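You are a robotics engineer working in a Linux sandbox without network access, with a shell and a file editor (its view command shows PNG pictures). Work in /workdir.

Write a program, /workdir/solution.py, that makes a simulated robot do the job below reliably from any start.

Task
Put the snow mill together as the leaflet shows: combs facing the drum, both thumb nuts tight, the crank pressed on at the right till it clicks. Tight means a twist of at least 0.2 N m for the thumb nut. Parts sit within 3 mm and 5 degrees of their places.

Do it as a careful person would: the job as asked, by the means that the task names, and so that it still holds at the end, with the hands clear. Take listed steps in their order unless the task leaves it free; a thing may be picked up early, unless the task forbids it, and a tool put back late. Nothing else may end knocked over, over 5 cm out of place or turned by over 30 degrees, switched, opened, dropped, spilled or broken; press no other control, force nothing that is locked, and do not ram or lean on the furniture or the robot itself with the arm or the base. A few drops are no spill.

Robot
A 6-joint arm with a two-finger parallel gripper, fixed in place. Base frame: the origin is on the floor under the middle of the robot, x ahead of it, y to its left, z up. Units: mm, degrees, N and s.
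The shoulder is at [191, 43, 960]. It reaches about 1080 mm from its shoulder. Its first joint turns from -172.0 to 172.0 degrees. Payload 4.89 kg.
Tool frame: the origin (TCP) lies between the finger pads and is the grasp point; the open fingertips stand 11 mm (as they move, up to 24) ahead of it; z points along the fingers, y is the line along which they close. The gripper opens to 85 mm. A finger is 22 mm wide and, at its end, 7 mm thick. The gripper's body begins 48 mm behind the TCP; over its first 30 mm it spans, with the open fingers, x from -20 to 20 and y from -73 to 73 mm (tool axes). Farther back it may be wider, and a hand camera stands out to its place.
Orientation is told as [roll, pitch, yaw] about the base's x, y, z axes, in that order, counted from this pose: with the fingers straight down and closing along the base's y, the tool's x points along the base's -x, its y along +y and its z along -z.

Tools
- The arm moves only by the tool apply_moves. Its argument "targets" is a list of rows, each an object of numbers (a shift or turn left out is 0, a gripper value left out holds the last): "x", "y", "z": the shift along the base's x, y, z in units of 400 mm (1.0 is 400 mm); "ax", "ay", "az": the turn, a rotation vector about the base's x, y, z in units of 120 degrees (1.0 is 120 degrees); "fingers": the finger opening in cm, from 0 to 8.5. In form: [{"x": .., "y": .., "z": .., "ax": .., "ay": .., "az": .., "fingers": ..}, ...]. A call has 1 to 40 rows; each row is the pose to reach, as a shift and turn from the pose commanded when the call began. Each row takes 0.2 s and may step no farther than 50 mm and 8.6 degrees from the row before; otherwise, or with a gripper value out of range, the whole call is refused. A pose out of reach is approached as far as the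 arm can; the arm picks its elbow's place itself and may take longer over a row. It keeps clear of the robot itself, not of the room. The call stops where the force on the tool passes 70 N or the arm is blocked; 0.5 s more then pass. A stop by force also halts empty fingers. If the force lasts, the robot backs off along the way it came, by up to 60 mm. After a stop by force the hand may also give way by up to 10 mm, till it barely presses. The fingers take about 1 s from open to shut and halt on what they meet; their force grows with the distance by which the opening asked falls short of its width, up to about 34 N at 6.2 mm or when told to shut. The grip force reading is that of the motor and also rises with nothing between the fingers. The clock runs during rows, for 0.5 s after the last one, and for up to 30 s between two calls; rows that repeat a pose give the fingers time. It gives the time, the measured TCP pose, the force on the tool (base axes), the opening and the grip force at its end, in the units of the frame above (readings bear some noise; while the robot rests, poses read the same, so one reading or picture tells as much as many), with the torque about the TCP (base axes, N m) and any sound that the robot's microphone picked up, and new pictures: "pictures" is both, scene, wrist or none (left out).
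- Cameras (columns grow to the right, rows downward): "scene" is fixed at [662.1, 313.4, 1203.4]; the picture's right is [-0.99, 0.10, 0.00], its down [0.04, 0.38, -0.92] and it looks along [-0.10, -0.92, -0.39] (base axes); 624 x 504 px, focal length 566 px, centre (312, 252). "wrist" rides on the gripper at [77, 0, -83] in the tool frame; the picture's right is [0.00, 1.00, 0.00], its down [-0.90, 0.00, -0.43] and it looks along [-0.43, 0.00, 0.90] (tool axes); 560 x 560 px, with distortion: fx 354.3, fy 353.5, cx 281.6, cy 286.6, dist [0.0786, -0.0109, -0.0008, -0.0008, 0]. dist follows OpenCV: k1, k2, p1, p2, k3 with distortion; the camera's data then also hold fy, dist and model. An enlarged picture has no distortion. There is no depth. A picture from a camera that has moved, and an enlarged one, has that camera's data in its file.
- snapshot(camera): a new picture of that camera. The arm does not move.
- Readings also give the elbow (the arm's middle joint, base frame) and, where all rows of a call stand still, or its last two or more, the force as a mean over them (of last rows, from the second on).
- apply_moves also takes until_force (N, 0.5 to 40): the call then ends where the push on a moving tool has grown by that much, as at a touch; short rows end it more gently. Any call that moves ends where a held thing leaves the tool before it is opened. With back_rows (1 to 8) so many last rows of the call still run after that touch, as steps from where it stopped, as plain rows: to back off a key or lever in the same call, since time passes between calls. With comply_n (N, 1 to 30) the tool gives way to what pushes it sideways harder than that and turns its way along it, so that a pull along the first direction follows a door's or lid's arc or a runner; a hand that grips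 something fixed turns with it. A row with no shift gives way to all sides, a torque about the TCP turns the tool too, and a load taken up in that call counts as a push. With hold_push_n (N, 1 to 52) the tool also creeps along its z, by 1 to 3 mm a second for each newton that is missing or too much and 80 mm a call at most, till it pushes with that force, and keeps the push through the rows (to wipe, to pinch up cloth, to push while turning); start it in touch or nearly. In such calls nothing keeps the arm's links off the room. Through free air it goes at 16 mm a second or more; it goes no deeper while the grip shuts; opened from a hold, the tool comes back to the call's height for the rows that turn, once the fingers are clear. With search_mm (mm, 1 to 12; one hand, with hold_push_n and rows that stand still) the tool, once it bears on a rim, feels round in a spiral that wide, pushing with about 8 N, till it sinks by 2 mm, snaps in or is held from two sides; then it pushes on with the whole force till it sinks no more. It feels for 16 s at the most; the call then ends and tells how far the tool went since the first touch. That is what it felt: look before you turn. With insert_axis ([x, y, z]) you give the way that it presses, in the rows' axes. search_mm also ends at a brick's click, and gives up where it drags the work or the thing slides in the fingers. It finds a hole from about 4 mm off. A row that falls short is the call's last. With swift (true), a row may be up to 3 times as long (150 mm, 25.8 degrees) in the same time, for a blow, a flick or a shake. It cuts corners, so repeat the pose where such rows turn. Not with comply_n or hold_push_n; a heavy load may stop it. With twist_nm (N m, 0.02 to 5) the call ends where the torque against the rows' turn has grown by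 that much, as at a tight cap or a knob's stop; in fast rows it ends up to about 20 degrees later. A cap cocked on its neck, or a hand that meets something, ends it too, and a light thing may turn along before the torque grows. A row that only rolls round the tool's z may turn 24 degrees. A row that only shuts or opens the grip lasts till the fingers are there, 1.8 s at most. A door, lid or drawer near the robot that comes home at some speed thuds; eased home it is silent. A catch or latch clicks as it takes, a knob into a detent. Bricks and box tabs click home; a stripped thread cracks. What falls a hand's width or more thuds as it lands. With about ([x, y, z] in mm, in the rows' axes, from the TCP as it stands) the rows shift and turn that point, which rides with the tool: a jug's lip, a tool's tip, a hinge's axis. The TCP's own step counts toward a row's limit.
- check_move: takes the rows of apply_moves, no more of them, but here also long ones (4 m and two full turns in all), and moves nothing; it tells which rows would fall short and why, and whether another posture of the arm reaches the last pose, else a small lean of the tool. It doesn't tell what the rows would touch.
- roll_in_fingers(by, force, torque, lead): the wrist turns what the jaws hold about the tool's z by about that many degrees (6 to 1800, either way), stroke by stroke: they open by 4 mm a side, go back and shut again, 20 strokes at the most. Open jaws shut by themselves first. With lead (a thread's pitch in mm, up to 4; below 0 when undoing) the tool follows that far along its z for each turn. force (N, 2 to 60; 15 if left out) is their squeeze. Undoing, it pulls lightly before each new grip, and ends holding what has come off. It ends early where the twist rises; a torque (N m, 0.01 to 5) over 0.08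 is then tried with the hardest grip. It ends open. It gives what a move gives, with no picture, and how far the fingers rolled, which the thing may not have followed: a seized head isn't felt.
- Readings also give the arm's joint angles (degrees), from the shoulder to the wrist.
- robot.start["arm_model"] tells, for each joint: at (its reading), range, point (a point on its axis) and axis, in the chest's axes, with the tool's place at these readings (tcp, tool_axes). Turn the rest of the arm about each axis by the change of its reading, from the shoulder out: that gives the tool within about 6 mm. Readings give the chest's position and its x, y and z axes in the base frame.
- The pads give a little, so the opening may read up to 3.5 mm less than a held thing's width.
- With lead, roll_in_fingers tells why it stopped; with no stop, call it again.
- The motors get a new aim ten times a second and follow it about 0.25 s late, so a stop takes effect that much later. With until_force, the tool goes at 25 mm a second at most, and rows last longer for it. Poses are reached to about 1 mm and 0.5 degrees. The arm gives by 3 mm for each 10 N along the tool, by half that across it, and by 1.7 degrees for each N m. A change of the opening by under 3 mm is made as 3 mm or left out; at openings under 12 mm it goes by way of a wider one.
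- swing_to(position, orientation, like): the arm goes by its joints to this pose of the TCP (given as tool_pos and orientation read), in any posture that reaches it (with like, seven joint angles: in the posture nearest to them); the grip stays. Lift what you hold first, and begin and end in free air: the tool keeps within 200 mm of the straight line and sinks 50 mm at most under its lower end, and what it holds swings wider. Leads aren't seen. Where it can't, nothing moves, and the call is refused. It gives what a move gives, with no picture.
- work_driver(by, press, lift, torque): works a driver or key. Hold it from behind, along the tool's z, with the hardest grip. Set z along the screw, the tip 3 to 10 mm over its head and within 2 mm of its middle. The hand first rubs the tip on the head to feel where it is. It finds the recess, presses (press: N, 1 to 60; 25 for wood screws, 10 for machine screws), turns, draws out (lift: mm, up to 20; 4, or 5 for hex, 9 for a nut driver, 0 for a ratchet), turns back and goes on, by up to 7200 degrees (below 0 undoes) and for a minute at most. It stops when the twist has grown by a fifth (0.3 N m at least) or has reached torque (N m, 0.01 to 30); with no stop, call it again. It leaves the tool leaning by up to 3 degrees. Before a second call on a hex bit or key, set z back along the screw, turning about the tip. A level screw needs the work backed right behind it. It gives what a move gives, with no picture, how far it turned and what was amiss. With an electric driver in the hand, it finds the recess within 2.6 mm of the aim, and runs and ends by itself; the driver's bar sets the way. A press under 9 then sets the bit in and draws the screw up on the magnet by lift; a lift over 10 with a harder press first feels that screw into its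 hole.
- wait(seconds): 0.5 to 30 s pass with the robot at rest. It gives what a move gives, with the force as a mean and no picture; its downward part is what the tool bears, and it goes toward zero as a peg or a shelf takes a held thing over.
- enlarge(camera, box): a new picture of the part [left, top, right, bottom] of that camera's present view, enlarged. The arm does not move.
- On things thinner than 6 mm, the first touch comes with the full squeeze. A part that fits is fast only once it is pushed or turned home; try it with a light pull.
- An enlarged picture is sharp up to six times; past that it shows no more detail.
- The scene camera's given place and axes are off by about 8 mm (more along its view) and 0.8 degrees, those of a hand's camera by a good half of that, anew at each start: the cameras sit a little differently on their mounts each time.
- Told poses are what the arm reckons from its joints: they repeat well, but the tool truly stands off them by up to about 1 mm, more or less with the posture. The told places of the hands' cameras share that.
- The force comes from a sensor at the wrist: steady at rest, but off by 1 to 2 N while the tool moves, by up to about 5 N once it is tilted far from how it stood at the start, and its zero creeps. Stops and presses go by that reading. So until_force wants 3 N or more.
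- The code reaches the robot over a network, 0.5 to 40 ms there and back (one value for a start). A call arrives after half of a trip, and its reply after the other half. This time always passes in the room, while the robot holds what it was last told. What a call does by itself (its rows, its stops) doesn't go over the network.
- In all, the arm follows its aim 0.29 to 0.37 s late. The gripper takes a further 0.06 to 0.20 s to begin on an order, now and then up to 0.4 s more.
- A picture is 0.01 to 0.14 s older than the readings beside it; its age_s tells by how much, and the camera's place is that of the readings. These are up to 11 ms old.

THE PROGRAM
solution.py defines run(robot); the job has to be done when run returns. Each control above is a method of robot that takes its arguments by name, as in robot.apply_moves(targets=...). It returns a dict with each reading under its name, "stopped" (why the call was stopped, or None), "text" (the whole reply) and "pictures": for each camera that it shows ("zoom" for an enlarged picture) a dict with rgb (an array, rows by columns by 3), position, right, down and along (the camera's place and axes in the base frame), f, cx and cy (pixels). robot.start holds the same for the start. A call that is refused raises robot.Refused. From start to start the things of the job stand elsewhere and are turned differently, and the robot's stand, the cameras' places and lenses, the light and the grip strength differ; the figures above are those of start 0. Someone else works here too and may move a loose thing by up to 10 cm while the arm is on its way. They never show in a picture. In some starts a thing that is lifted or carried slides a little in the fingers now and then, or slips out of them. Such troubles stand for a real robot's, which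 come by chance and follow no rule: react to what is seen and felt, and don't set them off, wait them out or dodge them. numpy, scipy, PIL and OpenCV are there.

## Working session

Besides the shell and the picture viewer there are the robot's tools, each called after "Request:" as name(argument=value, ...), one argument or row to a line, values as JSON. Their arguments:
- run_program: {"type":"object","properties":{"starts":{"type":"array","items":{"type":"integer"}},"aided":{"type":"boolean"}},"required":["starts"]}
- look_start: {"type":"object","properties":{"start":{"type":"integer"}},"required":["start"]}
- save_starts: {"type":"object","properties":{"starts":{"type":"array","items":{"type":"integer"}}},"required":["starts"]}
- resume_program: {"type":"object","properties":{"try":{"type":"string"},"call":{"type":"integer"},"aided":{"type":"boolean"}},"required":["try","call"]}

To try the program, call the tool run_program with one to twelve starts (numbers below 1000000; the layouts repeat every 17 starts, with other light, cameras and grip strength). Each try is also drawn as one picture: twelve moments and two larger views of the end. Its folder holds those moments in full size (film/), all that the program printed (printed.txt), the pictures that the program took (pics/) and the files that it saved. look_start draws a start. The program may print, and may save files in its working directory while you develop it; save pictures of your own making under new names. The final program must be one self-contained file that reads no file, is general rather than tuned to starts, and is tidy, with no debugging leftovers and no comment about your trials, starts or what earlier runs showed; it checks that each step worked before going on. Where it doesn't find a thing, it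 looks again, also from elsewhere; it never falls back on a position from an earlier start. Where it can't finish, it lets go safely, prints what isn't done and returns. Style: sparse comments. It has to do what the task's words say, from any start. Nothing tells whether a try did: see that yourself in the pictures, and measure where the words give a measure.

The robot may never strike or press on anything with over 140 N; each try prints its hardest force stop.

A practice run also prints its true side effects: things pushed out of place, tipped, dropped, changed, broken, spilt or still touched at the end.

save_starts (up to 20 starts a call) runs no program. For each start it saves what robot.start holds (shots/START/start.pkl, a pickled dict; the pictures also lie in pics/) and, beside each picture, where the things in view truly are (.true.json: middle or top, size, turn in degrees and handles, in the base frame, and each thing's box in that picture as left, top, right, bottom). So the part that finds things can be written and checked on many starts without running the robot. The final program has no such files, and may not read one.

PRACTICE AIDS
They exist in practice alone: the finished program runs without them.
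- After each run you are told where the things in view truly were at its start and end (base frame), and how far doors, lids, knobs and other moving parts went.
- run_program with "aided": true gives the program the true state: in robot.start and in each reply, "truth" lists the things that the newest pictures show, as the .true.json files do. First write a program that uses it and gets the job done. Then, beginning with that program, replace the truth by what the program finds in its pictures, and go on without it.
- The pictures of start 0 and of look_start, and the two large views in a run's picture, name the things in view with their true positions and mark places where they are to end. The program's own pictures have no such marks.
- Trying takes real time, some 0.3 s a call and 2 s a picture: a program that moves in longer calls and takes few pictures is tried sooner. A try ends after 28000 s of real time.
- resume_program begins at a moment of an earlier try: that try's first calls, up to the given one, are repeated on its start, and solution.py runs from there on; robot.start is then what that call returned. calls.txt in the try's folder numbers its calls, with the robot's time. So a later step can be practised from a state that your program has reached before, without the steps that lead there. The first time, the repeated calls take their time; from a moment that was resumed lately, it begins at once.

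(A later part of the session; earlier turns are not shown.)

```bash
cd /workdir; cat src/f_hands.py
```

```text
# ---------------------------------------------------------------- picking and placing

HOVER = 72.0
LIFT = 42.0
STEEP = 58.0
AWKWARD = 15.0
SQUEEZE = 12.0
# (cost, turn) away from a square grasp, for blocks in tight places: the pads square them up
SKEWS = sorted(((AWKWARD + abs(yaw) / 5 + abs(tip) / 2 if yaw or tip else 0, pose(yaw=yaw, pitch=tip))
                for yaw in (0, -10, 10, -20, 20) for tip in (0, -8, 8)), key=lambda skew: skew[0])

Plan = collections.namedtuple("Plan", "cost part grasp way_in opening hold way")


class Handler(Bench):
    """Picks parts up and sets them down. A way is a list of part poses in the mill's frame."""

    def __init__(self, robot):
        super().__init__(robot)
        self.reserved, self.way_out, self.gripped = [], [], 0.0
        self.doubt, self.origin, self.misses = None, None, []

    def rising(self, tool, out=UP):
        return [tool] + [self.kin.nearest(shifted(tool, rise * out)) for rise in (8, 18, 30, LIFT, HOVER)]

    def loose(self):
        return [p for p in self.parts if not p.seated and p.kind is not RESTS]

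    def taking(self, part, grasp, things, skews=SKEWS[:1]):
        """The easiest way to this grasp, from above or along the fingers, as (cost, poses, opening), or None."""
        misses = sum(missed is grasp for missed in self.misses)
        shape = DRAWER_WALLS if part.kind is DRAWERS else part.kind.model
        tools = [part.pose @ twin @ inv(grasp.hold) for twin in part.kind.twins if misses < 2]
        tools = sorted((tool for tool in tools if tilt(tool) < STEEP), key=self.kin.effort)
        for (penalty, skew), slanting, tool in itertools.product(skews, (False, True), tools):
            axes = pose(*carry(part.pose, shape.middle), heading(tool @ pose(yaw=90)))
            tool = axes @ skew @ inv(axes) @ tool
            out = -tool[:3, 2] if slanting else UP
            if self.height(tool, grasp.width) < 1.5 or not all(map(self.kin.reaches, (tool, shifted(tool, 18 * out)))):
                continue
            way_in = self.rising(tool, out)
            for cost, extra, margin in ((0, 16, 3), (2, 8, 2), (AWKWARD, 6, 1)):
                opening = min(OPEN, grasp.width + extra)
                if all(self.room(T, opening, things, limit=4) > margin
                       and clearance(gripper(opening), T, shape, part.pose, 2) > 0.7 for T in way_in):
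                    return self.kin.effort(tool) + cost + penalty + 3 * (misses + slanting), way_in, opening
        return None

    def sweep(self, way, hold):
        tools = [self.mill @ T @ inv(hold) for T in way]
        return tools[:1] + self.kin.path(tools, 12)

    def passes(self, part, hold, width, way, without=(), margin=0.5):
        """Whether the hand can bring a part along its way and let go of it there."""
        tools = self.sweep(way, hold)
        if not all(self.kin.reaches(T) and self.height(T, width) > margin for T in tools):
            return False
        things = self.things([part, *without])
        loose = [(p.kind.model, p.pose) for p in self.loose() if p is not part and p not in without]
        return (all(self.room(T, width + 5, things, limit=1) > margin for T in self.rising(tools[-1]))
                and all(self.room(T, width, things, limit=1) > margin for T in tools[::-1])
                and all(self.room(T, width, loose, [(part.kind.model, hold)], 6) > 5 for T in tools))

    def plan(self, parts, ways, without=(), steep=STEEP, limit=np.inf):
        """The cheapest plan to bring one of these parts along one of the ways, the first preferred, or None."""
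        options, takes, best = [], {}, None
        for part in parts:
            for grasp in part.kind.grasps:
                least = min(tilt(part.pose @ twin @ inv(grasp.hold)) for twin in part.kind.twins)
                for (rank, way), twin in itertools.product(enumerate(ways), part.kind.twins if least < STEEP else ()):
                    end = self.mill @ way[-1] @ inv(grasp.hold @ twin)
                    if tilt(end) < steep and self.kin.reaches(end):
                        cost = grasp.cost + least / 6 + self.kin.effort(end) + rank / 12
                        options.append((cost, least, part, grasp, grasp.hold @ twin, way))
        for cost, least, part, grasp, hold, way in sorted(options, key=lambda o: o[0]):
            if cost >= limit:
                break
            key = id(part), id(grasp)
            if key not in takes:
                askew = part.kind in (BEARINGS, KEEPERS) and grasp.width < 20 and cost + AWKWARD < limit
                takes[key] = self.taking(part, grasp, self.things([part, *without]), SKEWS if askew else SKEWS[:1])
            if takes[key]:
                effort, way_in, opening = takes[key]
                cost += effort - least / 6
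                if cost < limit and self.passes(part, hold, grasp.width, way, without):
                    best, limit = Plan(cost, part, grasp, way_in, opening, hold, way), cost - 0.3
        return best

    def lose(self, part, why):
        self.parts.remove(part)
        self.held, self.doubt = None, part.pose[:3, 3]
        raise Failed(f"the {part.kind.name} {why}")

    def check_grip(self):
        if self.held and self.arm.width < self.gripped - min(3.5, self.gripped / 2):
            self.held.pose = self.arm.tool @ self.hold
            self.lose(self.held, "slipped out of the fingers")

    def locate(self, part):
        """Corrects a lying part's pose by a close picture."""
        model, others = part.kind.model, self.things([part])
        seen, unhidden = (self.in_sight(model, part.pose, things, self.arm.tool) for things in (others, []))
        hidden = seen < 0.6 * unhidden and part.pose[2, 3] < self.table() + 50
        view = self.inspect(model, part.pose, others, (0, 35) if hidden else ())
        T, score = self.weigh(part.kind, part.pose, [view], others, 4)
        trace("  locate", part.kind.name, round(score, 2), untwist(inv(part.pose) @ T))
        if score < 0.9 * part.kind.sure:
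            self.lose(part, "is no longer there")
        part.pose = T

    def pick(self, plan):
        """Looks once more, grips the part and lifts it."""
        arm, part, expected = self.arm, plan.part, plan.part.pose
        self.travel(plan.way_in[-1])
        arm.grip(OPEN if self.room(arm.tool, OPEN, self.things(), limit=6) > 5 else plan.opening)
        self.locate(part)
        way_in = [part.pose @ inv(expected) @ T for T in plan.way_in]
        if gap(way_in[0], plan.way_in[0])[0] > 4:
            raise Failed(f"the {part.kind.name} lies otherwise than thought")
        arm.grip(plan.opening)
        if gap(arm.tool, way_in[-1])[0] > 10:
            self.travel(self.kin.nearest(way_in[-1]))
        self.way_out = [self.kin.nearest(T) for T in way_in[2:]]
        self.misses.append(plan.grasp)
        if not (arm.follow(self.way_out[-2::-1], 5, until_force=5) and self.straddle(way_in)):
            self.way_out = [T for T in self.way_out if T[2, 3] > arm.tool[2, 3]]
            self.lose(part, "is not where the fingers went for it")
        arm.grip(plan.grasp.width - SQUEEZE)
        trace("  grip", part.kind.name, arm.width, plan.grasp.width, arm.force)
        if not -min(4, plan.grasp.width / 2) < arm.width - plan.grasp.width < 2:
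            arm.grip(plan.opening)
            self.lose(part, "was missed by the fingers")
        self.held, self.gripped, self.origin, self.misses = part, arm.width, inv(self.mill) @ part.pose, []
        self.hold = centred(inv(arm.tool) @ way_in[0] @ plan.hold, plan.hold)
        self.way_out = self.way_out[:1 if part.kind is DRUMS else 3]
        self.leave()
        self.check_grip()

    def straddle(self, way_in):
        """Lowers the open fingers over the last stretch, edging sideways if one of them lands on the part."""
        for side in (0, 0.8, -0.8):
            T = way_in[0] @ pose(y=side)
            self.arm.settle(way_in[2] @ pose(y=side))
            if self.arm.feel(T, 5, 1.5):
                self.arm.settle(T)
                return True
            if gap(self.arm.tool, T)[0] < 2:
                return True
        return False

    def leave(self):
        """Takes the hand back out of a tight place."""
        way, self.way_out = self.way_out, []
        if way:
            self.arm.go(way[0], step=6)
            self.arm.go(*way[1:] or way, step=20)

    def regard(self):
        """Finds how the part sits in the fingers."""
        arm, model = self.arm, self.held.kind.model
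        view, T = self.close_up(model, arm.tool @ self.hold), arm.tool @ self.hold
        self.check_grip()
        pads, found = arm.tool @ pose(z=fingertip(arm.width) - 5), [(0.85 * self.held.kind.sure, T)]
        rock, swivel = {DRUMS: (0, 0), LIDS: (14, 12)}.get(self.held.kind, (14, 0))
        search = pads @ grid((0, 8, 1), (2, 8, 1), (4, rock, 2), (5, swivel, 2)) @ inv(pads) @ T
        for guess, bonus in ((T, 1.12), (best_match([view], model, T, search, blur=0.7)[0], 1)):
            U = refine([view], model, guess, [1, 0.4, 0.7, 0.6, rock / 7, 0.6], axes=pads)[0]
            found.append((bonus * best_match([view], model, U, U[None], blur=0.4)[1], U))
        score, U = max(found, key=lambda f: f[0])
        trace("  regard", np.array([f[0] for f in found]), untwist(inv(pads) @ U @ inv(T) @ pads), arm.force)
        self.hold = inv(arm.tool) @ U

    def mill_here(self):
        """The mill's pose as the camera sees it from where the hand stands."""
        view = self.picture(carry(self.mill, list(itertools.product((-55, 55), (-65, 65), (60, 125)))))
        others = self.things()[1:] + [(model, self.arm.tool @ hold) for model, hold in self.load()]
        T, support = refine([view], MILL, self.mill, [0.6, 0.6, 0.3, 0.05, 0.05, 0.15], others, (1.2, 0.7, 0.4, 0.2))
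        trace("  mill", untwist(inv(self.mill) @ T), round(support, 2))
        return T if support > 0.4 else self.mill

    def let_go(self, extra=6.0):
        self.check_grip()
        self.held.pose, self.held = self.arm.tool @ self.hold, None
        self.arm.grip(self.arm.width + extra)
        self.way_out = self.rising(self.arm.tool)[2:]
        self.leave()

    def spots(self, part, lying, keep_off=()):
        """Free places on the table for a part in this attitude: the roomy and the near ones first, at last any."""
        model, now, taken = part.kind.model, carry(inv(self.mill), part.pose[:3, 3])[:2], []
        places = itertools.product(range(-400, 400, 20), range(-280, 200, 20))
        places = sorted(places, key=lambda p: np.linalg.norm(p - now))
        for margin, choosy in ((45, True), (25, True), (12, True), (8, False)):
            things = self.things([part]) + list(keep_off) + (self.reserved if choosy else [])
            inset, spare = (min(model.radius - 25, 25), 50) if choosy else (-5, -30)
            for x, y in (p for p in places if cv2.pointPolygonTest(self.ground, p, True) > inset):
                post = carry(self.mill, [[x, y, 5]])
                if (any(np.hypot(x - a, y - b) < 45 for a, b in taken)
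                        or self.kin.solve(shifted(DOWN, post[0])).spare.min() < spare
                        or any(other.nearness(carry(inv(O), post), margin) < margin for other, O in things)):
                    continue
                for yaw in range(0, 360, 30):
                    T = placed(model, lying, x, y, 0, yaw)
                    if all(clearance(model, self.mill @ T, *thing, margin) >= margin for thing in things):
                        taken.append((x, y))
                        yield T

    def set_down(self, spot):
        """Lowers the held part till the table bears it."""
        arm, part = self.arm, self.held
        self.travel(self.kin.nearest(self.mill @ raised(spot, LIFT) @ inv(self.hold)))
        self.regard()
        tool, self.way_out = self.mill @ spot @ inv(self.hold), [arm.tool]
        if not arm.feel(raised(tool, 5), 5, 4):
            self.reserved.append((part.kind.model, self.mill @ spot))
            self.doubt = tool[:3, 3]
            raise Failed(f"something lies where the {part.kind.name} was to be put down")
        arm.feel(raised(tool, -1.5), 3, 0.7)
        self.let_go()
        part.pose = self.mill @ spot

    def put_back(self):
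        """Sets the held part down anywhere."""
        part = self.held
        part.pose = self.arm.tool @ self.hold
        spots = [itertools.islice(self.spots(part, lying), 100) for lying in part.kind.attitudes]
        for spot in itertools.chain(spots[0], [self.origin], *spots[1:]):
            tool = self.mill @ spot @ inv(self.hold)
            spot = raised(spot, max(0.0, 1 - self.height(tool, self.arm.width)))
            if tilt(tool) < STEEP + 15 and self.passes(part, self.hold, self.arm.width, [raised(spot, 20), spot]):
                return self.set_down(spot)
        self.set_down(self.origin)

    def prepare(self, parts, ways, steep=STEEP, limit=np.inf, patience=2):
        """A plan, after moving aside the loose parts that stand in its way, or None."""
        for _ in range(6):
            plan = self.plan(parts, ways, (), steep, limit)
            if plan or not patience:
                return plan
            plan = self.plan(parts, ways, self.loose(), steep, limit)
            if not plan:
                return None
            shapes = [(gripper(plan.opening), T) for T in plan.way_in]
            for T in self.sweep(plan.way, plan.hold):
                shapes += [(gripper(plan.grasp.width + 5), T), (plan.part.kind.model, T @ plan.hold)]
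            room = {p: min(clearance(p.kind.model, p.pose, *shape, 60) for shape in shapes)
                    for p in self.loose() if p is not plan.part}
            blockers = [p for rank, p in enumerate(sorted(room, key=room.get)) if not rank or room[p] < 5]
            if not any(self.park(p, self.spots(p, lying, shapes), patience - 1)
                       for p in blockers for lying in p.kind.attitudes):
                return None
        return None

    def park(self, part, spots, patience=1):
        """Moves a part to one of these places. Tells whether it could."""
        plan = self.prepare([part], [[raised(T, 20), T] for T in itertools.islice(spots, 36)], patience=patience)
        if plan:
            trace("park", part.kind.name, untwist(plan.way[-1]).round(), round(plan.cost, 1), round(tilt(plan.way_in[0])), (plan.way_in[2] - plan.way_in[0])[:3, 3].round(), plan.grasp.width)
            self.pick(plan)
            self.set_down(plan.way[-1])
        return bool(plan)

    def regrasp(self, part, ways, steep, limit):
        """Lays a part as its ways need it, or a stage nearer to upright. Tells whether it could."""
        def usable(*attitudes):
            return {k for k, grasp in enumerate(kind.grasps)
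                    if any(tilt(T @ twin @ inv(grasp.hold)) < STEEP for T in attitudes for twin in kind.twins)}

        def handy(spot):
            trial = Part(kind, self.mill @ spot)
            if lying is kind.lying:
                return self.plan([trial], ways, [part] if hemmed_in else self.loose(), steep, limit)
            return any(self.taking(trial, kind.grasps[k], self.things([part])) for k in onward)

        kind, hemmed_in = part.kind, self.plan([part], ways, self.loose(), steep, limit)
        for lying in kind.attitudes:
            if lying[2, 2] > part.pose[2, 2] - 0.5 and usable(lying) & usable(part.pose):
                onward = usable(lying) & usable(*(T for T in kind.attitudes if T[2, 2] > lying[2, 2] + 0.5))
                if self.park(part, filter(handy, itertools.islice(self.spots(part, lying), 150))):
                    return True
                if lying is kind.lying and part.pose[2, 2] < 0.7 and self.park(part, self.spots(part, lying)):
                    return True
        return False

    def arrange(self, kind, ways, steep):
        """A plan for a part of this kind, an easy one if possible, after whatever shifting of parts that takes."""
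        def at_hand():
            if not any(p.kind is kind for p in self.loose()):
                self.arm.grip(OPEN)
                self.survey(True)
            return [p for p in self.loose() if p.kind is kind]

        for limit in (AWKWARD, np.inf):
            for _ in range(5):
                parts = at_hand()
                if not parts:
                    raise Stuck(f"the {kind.name} is not found")
                plan = self.prepare(parts, ways, steep, limit)
                if plan:
                    return plan
                if not any(self.regrasp(part, ways, steep, limit) for part in parts):
                    break
        self.doubt = parts[0].pose[:3, 3]
        raise Failed(f"no way to bring the {kind.name} to the mill")

    def fetch(self, kind, ways, steep=STEEP):
        """Brings a part of this kind to the start of one of the ways, and tells which."""
        if self.held and self.held.kind is not kind:
            self.recover()
        if not self.held:
            plan = self.arrange(kind, ways, steep)
            trace("fetch", kind.name, round(plan.cost, 1), round(tilt(plan.way_in[0])), plan.opening)
            self.pick(plan)
            ways = [plan.way]
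        for way in ways:
            if self.passes(self.held, self.hold, self.arm.width, way, margin=-1.5):
                self.travel(self.mill @ way[0] @ inv(self.hold))
                self.regard()
                if self.passes(self.held, self.hold, self.arm.width, way, margin=-1.5):
                    return way
        self.put_back()
        raise Failed(f"the {kind.name} has slid in the fingers")

    def recover(self, keep_hold=False):
        """Gets the hand clear and looks again where something is amiss."""
        self.leave()
        self.check_grip()
        if self.held and not (keep_hold and self.doubt is None):
            self.put_back()
        if self.doubt is not None:
            if self.height(self.arm.tool, self.arm.width) < HOVER:
                self.arm.go(*self.rising(self.arm.tool)[2:], step=20)
            self.arm.grip(OPEN)
            self.find_again(self.doubt)
            self.doubt = None


def centred(hold, planned):
    """A hold after the pads have squared the part up: only what lies in their plane is left of its offset."""
    return twist(untwist(hold @ inv(planned)) * [1, 0, 1, 0, 1, 0]) @ planned
```

```bash
cd /workdir; cat src/g_job.py
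```

```text
# ---------------------------------------------------------------- the job

RUNWAY = Model([box(-60, 75, -200, -60, 0, 60)])
CRANK_ROOM = Model([box(60, 140, -75, 75, 0, 60)])
TIPS = np.array([(s * x, t * 6.6, fingertip(0) - z) for x, z in ((11, 2.7), (8.5, 0)) for s in SIDES for t in SIDES])
PITCH = 1.0
TIGHT = 0.32
NUT_GAP = 34.0
HUB = 59.8


def feel_round(depth_at, enough, tries=9):
    """Tries small sideways offsets, near the best so far, till one lets the part in. Gives it, or None."""
    untried = [np.array(cell) * 0.55 for cell in itertools.product(range(-4, 5), repeat=2)]
    best, least = np.zeros(2), np.inf
    for _ in range(tries):
        untried.sort(key=lambda c: np.linalg.norm(c - best) + 0.3 * np.linalg.norm(c))
        offset = untried.pop(0)
        left = depth_at(offset)
        if left < enough:
            return offset
        if left < least - 1.2:
            best, least = offset, left
    return None


def slight(offset):
    """Whether a part that is seen this far off its seat sits in it."""
    x, y, z = offset[:3, 3]
    return np.hypot(x, y) < 2.2 and -3 < z < 2.2 and gap(offset, np.eye(4))[1] < 3.5


class Job(Handler):
    def __init__(self, robot):
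        super().__init__(robot)
        self.started = self.target = None

    def aim(self, mill, T):
        return mill @ T @ inv(self.hold)

    def pushing(self, part, home, handle):
        """The easiest start and end of a push into the bay with the shut fingertips."""
        options, along, run_up = [], self.mill[:3, 1], gap(home, part.pose)[0] + 9
        for side, lean, yaw in itertools.product(range(0, 360, 45), (0, 15, 25, 35, 45), range(0, 360, 90)):
            turned = pose(yaw=heading(self.mill) + side) @ pose(pitch=lean) @ pose(yaw=yaw - side) @ DOWN
            tips = carry(turned, TIPS)
            contact = carry(home, handle) - tips[tips @ along > (tips @ along).max() - 0.5].mean(0)
            start, near, end = (shifted(turned, contact - back * along) for back in (run_up, 3, 0))
            if self.kin.reaches(start) and self.kin.reaches(end) and (lean or not side):
                options.append((self.kin.effort(end), start, near, end))
        for _, start, near, end in sorted(options, key=lambda o: o[0]):
            if (self.room(end, 0, self.things([part]), limit=3) > 2 and self.height(end, 0) > 3
                    and self.room(near, 0, [(part.kind.model, home)], limit=3) > 1.5
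                    and all(self.room(T, 0, self.things(), limit=3) > 2 for T in self.rising(start))):
                return start, end
        raise Failed(f"no room to push the {part.kind.name}")

    def push(self, part, home, handle, force):
        """Pushes a part home by its handle. Tells how far short it stopped."""
        arm, along, home = self.arm, self.mill[:3, 1], self.mill @ home
        start, end = self.pushing(part, home, handle)
        arm.grip(0)
        self.travel(start)
        self.way_out = [start] + self.rising(start)[3:]
        if arm.feel(shifted(end, -7 * along), force, 3):
            arm.feel(shifted(end, 4 * along), force, 0.7)
        short = (end - arm.tool)[:3, 3] @ along
        trace("  push", round(tilt(end)), short, arm.force)
        part.pose = shifted(home, -max(0.0, short) * along)
        self.leave()
        return short

    def offset(self, part, seat, axis=2, slants=(), strict=False):
        """How far a picture shows the part from its seat, looking mainly along one axis; None if it is not there."""
        model, T, others = part.kind.model, self.mill @ seat, self.things([part])
        view = self.inspect(model, T, others, slants)
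        U = best_match([view], model, T, T @ grid((axis, 14, 1)), others, 0.7)[0]
        axes = shifted(self.mill, carry(U, model.middle) - self.mill[:3, 3])
        U, support = refine([view], model, U, np.r_[0.5 + 1.5 * np.eye(3)[axis], 1, 1, 1], others, axes=axes)
        likeness = best_match([view], model, U, U[None], others)[1] * part.kind.marked([view], U, others)
        trace("  confirm", part.kind.name, untwist(inv(T) @ U), round(support, 2), round(likeness, 2))
        return None if support < 0.52 or strict and likeness < 0.8 * part.kind.sure else inv(T) @ U

    def confirm(self, part, seat, axis=2):
        """Looks, from several sides if need be, whether the part sits in its place."""
        for slants in ((), [25], [35], [25]):
            off = self.offset(part, seat, axis, slants)
            if off is not None and slight(off):
                part.pose, part.seated = self.mill @ seat, True
                return
        if off is None:
            self.lose(part, "is not in its place")
        part.pose = self.mill @ seat @ off
        raise Failed(f"the {part.kind.name} does not sit right")

    def find_again(self, point):
        """A part that was lost over the mill may have fallen into its place."""
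        kind, seat = self.target or (None, None)
        if kind in self.missing() and np.hypot(*(carry(inv(self.mill), point) - seat[:3, 3])[:2]) < 60:
            part = Part(kind, self.mill @ seat)
            looks = (self.offset(part, seat, slants=[slant], strict=True) for slant in (25, 35, 25, 12))
            offsets = list(itertools.islice((off for off in looks if off is not None), 2))
            if len(offsets) > 1:
                part.pose, self.started = part.pose @ offsets[0], part
                self.parts.append(part)
                return
        super().find_again(point)

    def slide_in(self, kind, way, home, handle):
        """Starts the drawer or the screen into the bay by its handle, and pushes it home."""
        arm = self.arm
        if self.started not in self.parts:
            self.fetch(kind, [way])
            self.way_out = [arm.tool]
            if not arm.follow([self.aim(self.mill, T) for T in way[1:-1]], 4, until_force=5):
                self.doubt = arm.tool[:3, 3]
                raise Failed(f"the {kind.name} met something on its way")
            self.regard()
            mill = self.mill_here()
            self.way_out = [self.aim(mill, T) for T in way[-2::-1]]
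            for side, drop in ((0, 0), (0, 1.2), (1.2, 0.6), (-1.2, 0.6), (0, -1.2), (0, 2.4)):
                start, end = (self.aim(mill, shifted(T, [side, 0, -drop])) for T in way[-2:])
                arm.settle(start)
                arm.feel(end, 5, 1.5)
                self.check_grip()
                trace("  slid", side, drop, round(gap(arm.tool, end)[0], 1))
                if gap(arm.tool, end)[0] < 6:
                    break
            else:
                raise Failed(f"the {kind.name} does not slide in")
            self.started = self.held
            self.let_go()
        part = self.started
        for force in (7, 12):
            short = self.push(part, home, handle, force)
            if short < -2.4:
                self.lose(part, "is not in the bay")
            if short < 1.5:
                part.pose, part.seated = self.mill @ home, True
                return
        self.confirm(part, home, 1)

    def lower(self, mill, seat, entry, end, enough, hug=0.0):
        """Lowers the held part to a height over its seat; on the rim, it feels round for the opening.
        Once inside, the part keeps to the right by hug."""
        arm, self.way_out = self.arm, [self.arm.tool]

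        def left(offset):
            depth = max(entry - 6, end + 3)
            stops = (0, entry + 2.5), (0, depth), (hug, min(depth, end + 5)), (hug, end)
            above, inside, near, last = (self.aim(mill, shifted(seat, np.r_[offset + [x, 0], z])) for x, z in stops)
            arm.settle(above)
            if arm.feel(inside, 4, 0.7) and arm.feel(near, 6, 2):
                arm.feel(last, 4, 0.6)
            self.check_grip()
            trace("  lower", offset, untwist(inv(seat) @ inv(mill) @ arm.tool @ self.hold))
            return (arm.tool - last)[2, 3]

        if feel_round(left, enough) is None:
            raise Failed(f"the {self.held.kind.name} does not go in")

    def drop_in(self, kind, seat, entry, end=-1.0, top=0.0, hug=0.0):
        part, self.started, self.target = self.started, None, (kind, seat)
        if part not in self.parts:
            self.fetch(kind, [[raised(seat, max(entry, top) + 8), raised(seat, max(end, 0.5))]])
            part = self.held
            self.lower(self.mill_here(), seat, entry, end, 2 if hug else min(7, (entry - end) / 2), hug)
            self.let_go(5)
        self.confirm(part, seat)

    def tighten(self, part, tool, seat):
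        """Turns a nut down its stud, stroke by stroke, from this tool pose. Tells whether it came tight."""
        arm, stud, things = self.arm, shifted(self.mill, (part.pose - self.mill)[:3, 3]), self.things([part])
        grasp, travel = inv(stud) @ tool, (stud - self.mill @ seat)[2, 3]

        def at(angle, turned):
            return stud @ pose(z=-min(travel, PITCH * turned / 360), yaw=angle) @ grasp

        def free(angle):
            return (abs(self.kin.solve(tool).roll - angle) < 160
                    and all(self.kin.reaches(T) and self.room(T, NUT_GAP, things, limit=1) > 0.5
                            for T in (at(angle, 0), at(angle, np.inf))))

        first, last = (max([0, *itertools.takewhile(free, range(s * 10, s * 200, s * 10))], key=abs) for s in SIDES)
        trace("  span", first, last, travel)
        angle, turned, snug, tight = 0.0, 0.0, False, False
        for _ in range(60):
            arm.grip(0)
            if not 22 < arm.width < 29:
                break
            stroke = [at(a, turned + angle - a) for a in np.linspace(angle, last, 2 + int(angle - last) // 20)[1:]]
            arm.follow(stroke, turn=1.5 if snug else 7, twist_nm=TIGHT if snug else 0.08)
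            met, middle = "torque" in str(arm.reply["stopped"]), (angle + last) / 2
            now = middle + wrap(heading(inv(stud) @ arm.tool @ inv(grasp)) - middle)
            turned, angle = turned + angle - now, first
            trace("  stroke", round(now), round(turned), arm.force, arm.reply["moment"], arm.width)
            tight, snug = snug and met, snug or met
            if tight or turned > 3600:
                break
            arm.grip(NUT_GAP)
            arm.go(*(at(a, turned) for a in np.linspace(now, first, 2 + int(first - now) // 20)[1:]))
            arm.settle(at(first, turned))
        arm.grip(NUT_GAP)
        self.way_out = self.rising(arm.tool)[2:]
        self.leave()
        return tight

    def screw_on(self, seat):
        """Sets a nut on its stud and turns it till it is tight."""
        arm, self.target = self.arm, (NUTS, seat)
        if self.started in self.parts:
            part = self.started
            way_in = self.rising(part.pose @ inv(self.hold))
            self.travel(way_in[-1])
            arm.grip(NUT_GAP)
            self.way_out = way_in[2:]
            if not self.straddle(way_in):
                self.lose(part, "is not on its stud")
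        else:
            self.fetch(NUTS, [[raised(seat, 20), raised(seat, 0.5)]], steep=9)
            self.lower(self.mill_here(), seat, 11.2, 5.5, 3)
            part, self.started, self.held = self.held, self.held, None
            part.pose = arm.tool @ self.hold
        tight = self.tighten(part, arm.tool, seat)
        self.confirm(part, seat)
        if not tight:
            raise Failed("the thumb nut is not tight")

    def press_on(self):
        """Slides the crank onto the shaft and presses till it clicks."""
        arm = self.arm
        way = self.fetch(CRANKS, [[pose(x, 0, 100, roll=roll) for x in (86, 58.5)] for roll in (8, 10, 6)])
        part, mill = self.held, self.mill_here()
        self.way_out, inward, arm.sounds = [arm.tool], -mill[:3, 0], ""

        def at(x, offset):
            return self.aim(mill, shifted(way[0], [x - way[0][0, 3], *offset]))

        def left(offset):
            arm.settle(at(80, offset))
            arm.feel(at(66, offset), 5, 0.7)
            self.check_grip()
            trace("  crank", offset, untwist(inv(mill) @ arm.tool @ self.hold))
            return (at(66, offset) - arm.tool)[:3, 3] @ inward

        offset = feel_round(left, 4)
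        if offset is None:
            raise Failed("the crank does not go onto the shaft")
        for force in (8, 14, 24):
            if "snap" not in arm.sounds:
                arm.feel(at(56, offset), force, 0.5)
                trace("  press", force, untwist(inv(mill) @ arm.tool @ self.hold), arm.sounds)
        if "snap" not in arm.sounds:
            raise Failed("the crank does not click")
        arm.settle(at(HUB, offset))
        self.let_go()
        arm.rest(3)
        seats = [pose(HUB, 0, 100, roll=roll) for roll in range(-170, 20, 10)]
        others = self.things([part])
        view = self.inspect(CRANK, self.mill @ seats[8], others)
        T, _ = max((best_match([view], CRANK, self.mill @ T, self.mill @ T @ grid((3, 5, 1)), others) for T in seats),
                   key=lambda found: found[1])
        trace("  hangs", untwist(inv(self.mill) @ T), _)
        self.confirm(part, inv(self.mill) @ T, 0)

    def look_round(self):
        self.find_mill()
        self.calibrate()
        self.survey()
        if len(self.parts) < 8:
            raise Failed("the parts are not in sight")
        self.ground = cv2.convexHull(np.float32([carry(inv(self.mill), p.pose[:3, 3])[:2] for p in self.parts]))
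        self.reserved = [(RUNWAY, self.mill), (CRANK_ROOM, self.mill)]

    def steps(self):
        """The leaflet's steps: a name, a method and its arguments."""
        yield "drawer", self.slide_in, DRAWERS, [
            pose(24, -112, 45), pose(0, -112, 30), pose(0, -112, 7.5), pose(0, -58, 7.5)
        ], pose(0, 0.5, 5.8), (0, -65.6, 30)
        yield "screen", self.slide_in, SCREENS, [
            pose(26, -100, 90), pose(26, -100, 78), pose(0, -100, 74), pose(0, -97, 67.4, roll=-3), pose(0, -54, 66.9)
        ], pose(0, 0.2, 66.4), (0, -69.1, 9)
        for s, side in zip(SIDES, ("right", "left")):
            yield f"{side} bearing", self.drop_in, BEARINGS, pose(s * 46.2, 0, 84.7), 36
        for yaw, side in ((180, "back"), (0, "front")):
            yield f"{side} comb", self.drop_in, COMBS, pose(yaw=yaw) @ pose(0, -31.3, 78.4), 42
        yield "drum", self.drop_in, DRUMS, pose(0, 0, 100), 25, -1.0, 45
        for s, side in zip(SIDES, ("right", "left")):
            yield f"{side} keeper", self.drop_in, KEEPERS, pose(s * 46.2, 0, 100.7), 20, 4.8, 0, s * 0.7
        yield "hopper", self.drop_in, HOPPERS, pose(0, 0, 120.2), 14.4
        for s, side in zip(SIDES, ("back", "front")):
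            yield f"{side} thumb nut", self.screw_on, pose(*s * STUD, 123.5)
        yield "crank", self.press_on
        yield "lid", self.drop_in, LIDS, pose(0, 0, 162.2), 7.6

    def attempt(self, step, *arguments):
        """Does a step, trying again after each mishap."""
        self.started = self.target = None
        for count in range(12):
            try:
                self.recover(keep_hold=count % 2 == 1)
                return step(*arguments)
            except (Failed, self.robot.Refused) as failure:
                reason = failure
        raise Stuck(reason)

    def unload(self):
        """Lowers a part that is still held onto whatever is below it."""
        if self.held:
            self.arm.feel(raised(self.arm.tool, -self.height(self.arm.tool, self.arm.width, self.load())), 4, 3)
            self.let_go()

    def rise(self):
        self.travel(self.kin.nearest(raised(self.arm.tool, 80)))

    def withdraw(self):
        """Puts down what is held and takes the hand up and away."""
        self.doubt = None
        for move in (self.recover, self.unload, self.rise):
            try:
                move()
            except (Failed, self.robot.Refused) as failure:
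                print("While withdrawing:", failure)


def run(robot):
    job = Job(robot)
    to_do = list(job.steps())
    try:
        job.attempt(job.look_round)
        while to_do:
            job.attempt(*to_do[0][1:])
            del to_do[0]
    except Exception as failure:
        trace("FAILED", repr(failure), [(f.name, f.lineno) for f in _tb.extract_tb(failure.__traceback__)][1:])
        print(f"Stopped: {failure}. Not fitted:", ", ".join(name for name, *_ in to_do))
    job.withdraw()
```

```bash
cd /workdir; ls runs/037_start210; head -c 9000 runs/037_start210/log.txt; echo; echo ------; head -c 5000 runs/037_start210/search.txt
```

```text
calls.txt
film
film.png
log.pkl
log.txt
pics
printed.txt
search.txt
solution.py
views.bin
  == step 0 call 0 view 0
  review lid 0.94 [-0.14  0.66 -0.19  0.   -0.01  0.15]
  review drum rest 0.7 [ 0.77 -0.1  -0.11  0.   -0.    0.  ]
  review crank 0.66 [-1.03 -0.32  0.02 -0.03  0.01 -0.71]
  review thumb nut 0.89 [-0.8   0.36 -0.09  0.    0.    0.25]
  review bearing 0.08 [ 0.46 -2.19  0.    0.    0.    0.  ]
  clumps [array([  78., -241.,    0.]), array([  59., -180.,    0.])]
  clumps [array([  78., -234.,   -0.]), array([  59., -172.,    0.])]
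park comb [-140.   -5.   23. -111.   -0.   -0.] 32.1 48 [ 0.  0. 18.] 79
  locate comb 0.13 [-1.52 -1.91 -3.77  0.   -0.21  0.11]
   ! the comb is no longer there (call 131, view 31)
  review drum rest 0.74 [-0.73 -0.01 -0.16 -0.    0.01  0.02]
  review crank 0.72 [ 0.65  0.22 -0.32  0.01 -0.    0.26]
  review thumb nut 0.82 [-0.61 -0.28 -0.06 -0.    0.    4.09]
  review thumb nut 0.91 [ 0.57 -0.28 -0.03  0.   -0.   -2.22]
  review keeper 0.61 [ 0.75  0.08 -0.13  0.   -0.    0.25]
  review bearing 0.43 [ 0.02  1.49 -0.46 -6.08 -0.   -0.  ]
  clumps [array([  63., -240.,    0.])]
  review lid 0.97 [ 1.29 -0.87  0.18 -0.    0.   -0.03]
  review screen 0.89 [ 0.84 -0.19 -0.01 -0.   -0.    0.24]
  review drum rest 0.75 [ 0.08  0.32  0.16  0.    0.   -0.25]
  review crank 0.69 [ 0.15  0.05 -0.15  0.01 -0.01  0.3 ]
  review comb 0.45 [ 0.18 -0.7  -0.04  0.   -0.   -0.25]
  review thumb nut 0.85 [-0.05 -0.03 -0.05  0.   -0.   -4.36]
  review thumb nut 0.91 [-0.04 -0.17  0.14  0.   -0.   -2.04]
  review keeper 0.55 [-0.09  0.09  0.07  0.   -0.    0.15]
  review bearing 0.44 [ 0.03  1.26  0.5   0.65 -0.    0.  ]
  clumps [array([  64., -232.,    0.])]
park comb [-140.   -5.   23. -111.   -0.   -0.] 32.1 48 [ 0.  0. 18.] 79
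  locate comb 0.09 [-0.79 -2.32 -4.36 -0.    0.   -0.  ]
   ! the comb is no longer there (call 256, view 60)
  review screen 0.91 [-0.04 -0.17  0.08  0.    0.   -0.06]
  review crank 0.71 [-0.84  0.4   0.06 -0.03  0.01 -0.65]
  review comb 0.54 [-0.13  0.5   0.4   0.01 -0.    0.37]
  review thumb nut 0.82 [ 0.24  0.07  0.23 -0.    0.    4.24]
  review thumb nut 0.91 [ 0.1   0.07  0.22 -0.    0.    1.68]
  clumps [array([  67., -202.,    0.])]
   ! no way to bring the drawer to the mill (call 316, view 74)
  review drawer 0.9 [ 0.26 -0.11  0.19  0.02  0.   -0.02]
  review screen 0.72 [-0.86  0.34 -0.11 -0.   -0.    0.04]
  review keeper 0.6 [ 0.38 -0.02 -0.07  0.   -0.   -0.17]
   ! no way to bring the drawer to the mill (call 325, view 76)
  review drawer 0.9 [-0.02 -0.03  0.08  0.02 -0.   -0.12]
  review screen 0.7 [ 0.47 -0.2  -0.06 -0.   -0.   -0.51]
  review keeper 0.6 [-0.1  -0.07 -0.05  0.   -0.   -0.  ]
   ! no way to bring the drawer to the mill (call 334, view 78)
  review drawer 0.89 [ 0.09  0.14  0.22  0.02 -0.   -0.01]
  review screen 0.68 [ 0.07  0.08  0.12 -0.   -0.   -0.21]
  review keeper 0.59 [-0.04  0.18  0.16  0.    0.   -0.02]
   ! no way to bring the drawer to the mill (call 343, view 80)
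  review drawer 0.89 [ 0.07 -0.32 -0.36  0.    0.   -0.15]
  review screen 0.7 [-1.03  0.67  0.17  0.    0.    0.57]
  review keeper 0.58 [ 0.39 -0.19 -0.11  0.   -0.   -0.05]
   ! no way to bring the drawer to the mill (call 352, view 82)
  review drawer 0.89 [-0.11  0.24  0.08  0.02  0.    0.22]
  review screen 0.72 [-0.45 -0.22 -0.13 -0.01 -0.01  1.07]
  review keeper 0.59 [-0.22  0.05 -0.16  0.   -0.    0.04]
   ! no way to bring the drawer to the mill (call 361, view 84)
  review drawer 0.9 [ 0.03  0.24  0.17  0.01 -0.01 -0.18]
  review screen 0.71 [ 0.15  0.18 -0.1   0.    0.   -0.59]
  review keeper 0.58 [-0.25  0.08  0.08  0.    0.   -0.02]
   ! no way to bring the drawer to the mill (call 370, view 86)
  review drawer 0.89 [-0.09 -0.1   0.42  0.02 -0.    0.18]
  review screen 0.72 [-0.16  0.33 -0.04 -0.    0.    0.08]
  review keeper 0.59 [ 0.16 -0.17  0.19  0.   -0.    0.1 ]
   ! no way to bring the drawer to the mill (call 379, view 88)
  review drawer 0.9 [-0.   -0.03 -0.56  0.01 -0.   -0.11]
  review screen 0.68 [ 0.19 -1.41 -0.11  0.    0.   -0.05]
  review keeper 0.62 [ 0.02 -0.01 -0.23  0.   -0.    0.14]
   ! no way to bring the drawer to the mill (call 388, view 90)
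  review drawer 0.89 [ 0.07 -0.06 -0.12  0.01 -0.    0.07]
  review screen 0.71 [-0.09  1.28 -0.12  0.   -0.    0.13]
  review keeper 0.59 [ 0.15 -0.06 -0.21  0.   -0.   -0.18]
   ! no way to bring the drawer to the mill (call 397, view 92)
FAILED Stuck(Failed('no way to bring the drawer to the mill')) [('_run', 2091), ('_nattempt', 2078), ('attempt', 1971)]
cpu 1570

------
  search comb 2 [[ 0.56  0.56  0.51  0.51  0.49]
 [ 0.47  0.47  0.47  0.47 -0.35]]

  search comb 4 [[ 0.32  0.31  0.26  0.19  0.1 ]
 [-0.   -0.   -0.    0.47  0.47]]

  search comb 4 [[ 0.24  0.24  0.22  0.09  0.09]
 [-0.35 -0.35 -0.35 -0.   -0.35]]

  search comb 4 [[ 0.08  0.08  0.08  0.08  0.08]
 [-0.    0.   -0.   -0.35  0.  ]]

  search comb 4 [[0.44 0.43 0.38 0.37 0.37]
 [0.47 0.47 0.   0.47 0.47]]

  search bearing 2 [[ 0.46  0.44  0.43  0.43  0.42]
 [ 0.    0.   -0.    0.   -0.  ]]

  search bearing 4 [[0.34 0.34 0.34 0.34 0.34]
 [1.   1.   1.   1.   1.  ]]

  search bearing 4 [[ 0.32  0.32  0.32  0.32  0.31]
 [ 1.    1.    1.    1.   -1.  ]]

  search bearing 4 [[ 0.45  0.44  0.43  0.42  0.39]
 [-0.    0.   -0.   -0.    0.  ]]

  search comb 2 [[ 0.6   0.55  0.53  0.51  0.51]
 [ 0.64  0.64 -0.35  0.47  0.47]]

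  search comb 4 [[ 0.27  0.25  0.23  0.21  0.09]
 [-0.28 -0.28 -0.35 -0.26 -0.35]]

  search comb 4 [[ 0.41  0.34  0.3   0.3   0.26]
 [-0.35 -0.    0.    0.47  0.47]]

  search comb 4 [[ 0.38  0.37  0.35  0.35  0.34]
 [ 0.47  0.47  0.47 -0.35  0.  ]]

  search comb 4 [[ 0.5   0.45  0.44  0.42  0.39]
 [-0.35 -0.35 -0.35 -0.34  0.47]]

  search comb 4 [[ 0.69  0.68  0.61  0.58  0.4 ]
 [-0.   -0.01 -0.   -0.    0.47]]

  search comb 4 [[ 0.37  0.37  0.36  0.36  0.35]
 [-0.35  0.47  0.47  0.   -0.35]]

  search comb 4 [[0.36 0.35 0.34 0.33 0.33]
 [0.47 0.47 0.47 0.47 0.47]]

  search comb 2 [[ 0.6   0.59  0.47  0.47  0.47]
 [-0.35 -0.35 -0.35  0.47  0.47]]

  search comb 4 [[ 0.26  0.21  0.2   0.19  0.1 ]
 [-0.35  0.4   0.34 -0.31  0.47]]

  search comb 4 [[ 0.39  0.36  0.35  0.34  0.33]
 [ 0.47  0.47 -0.    0.   -0.  ]]

  search comb 4 [[ 0.5   0.49  0.48  0.4   0.4 ]
 [ 0.7  -0.35 -0.35  0.47  0.47]]
```

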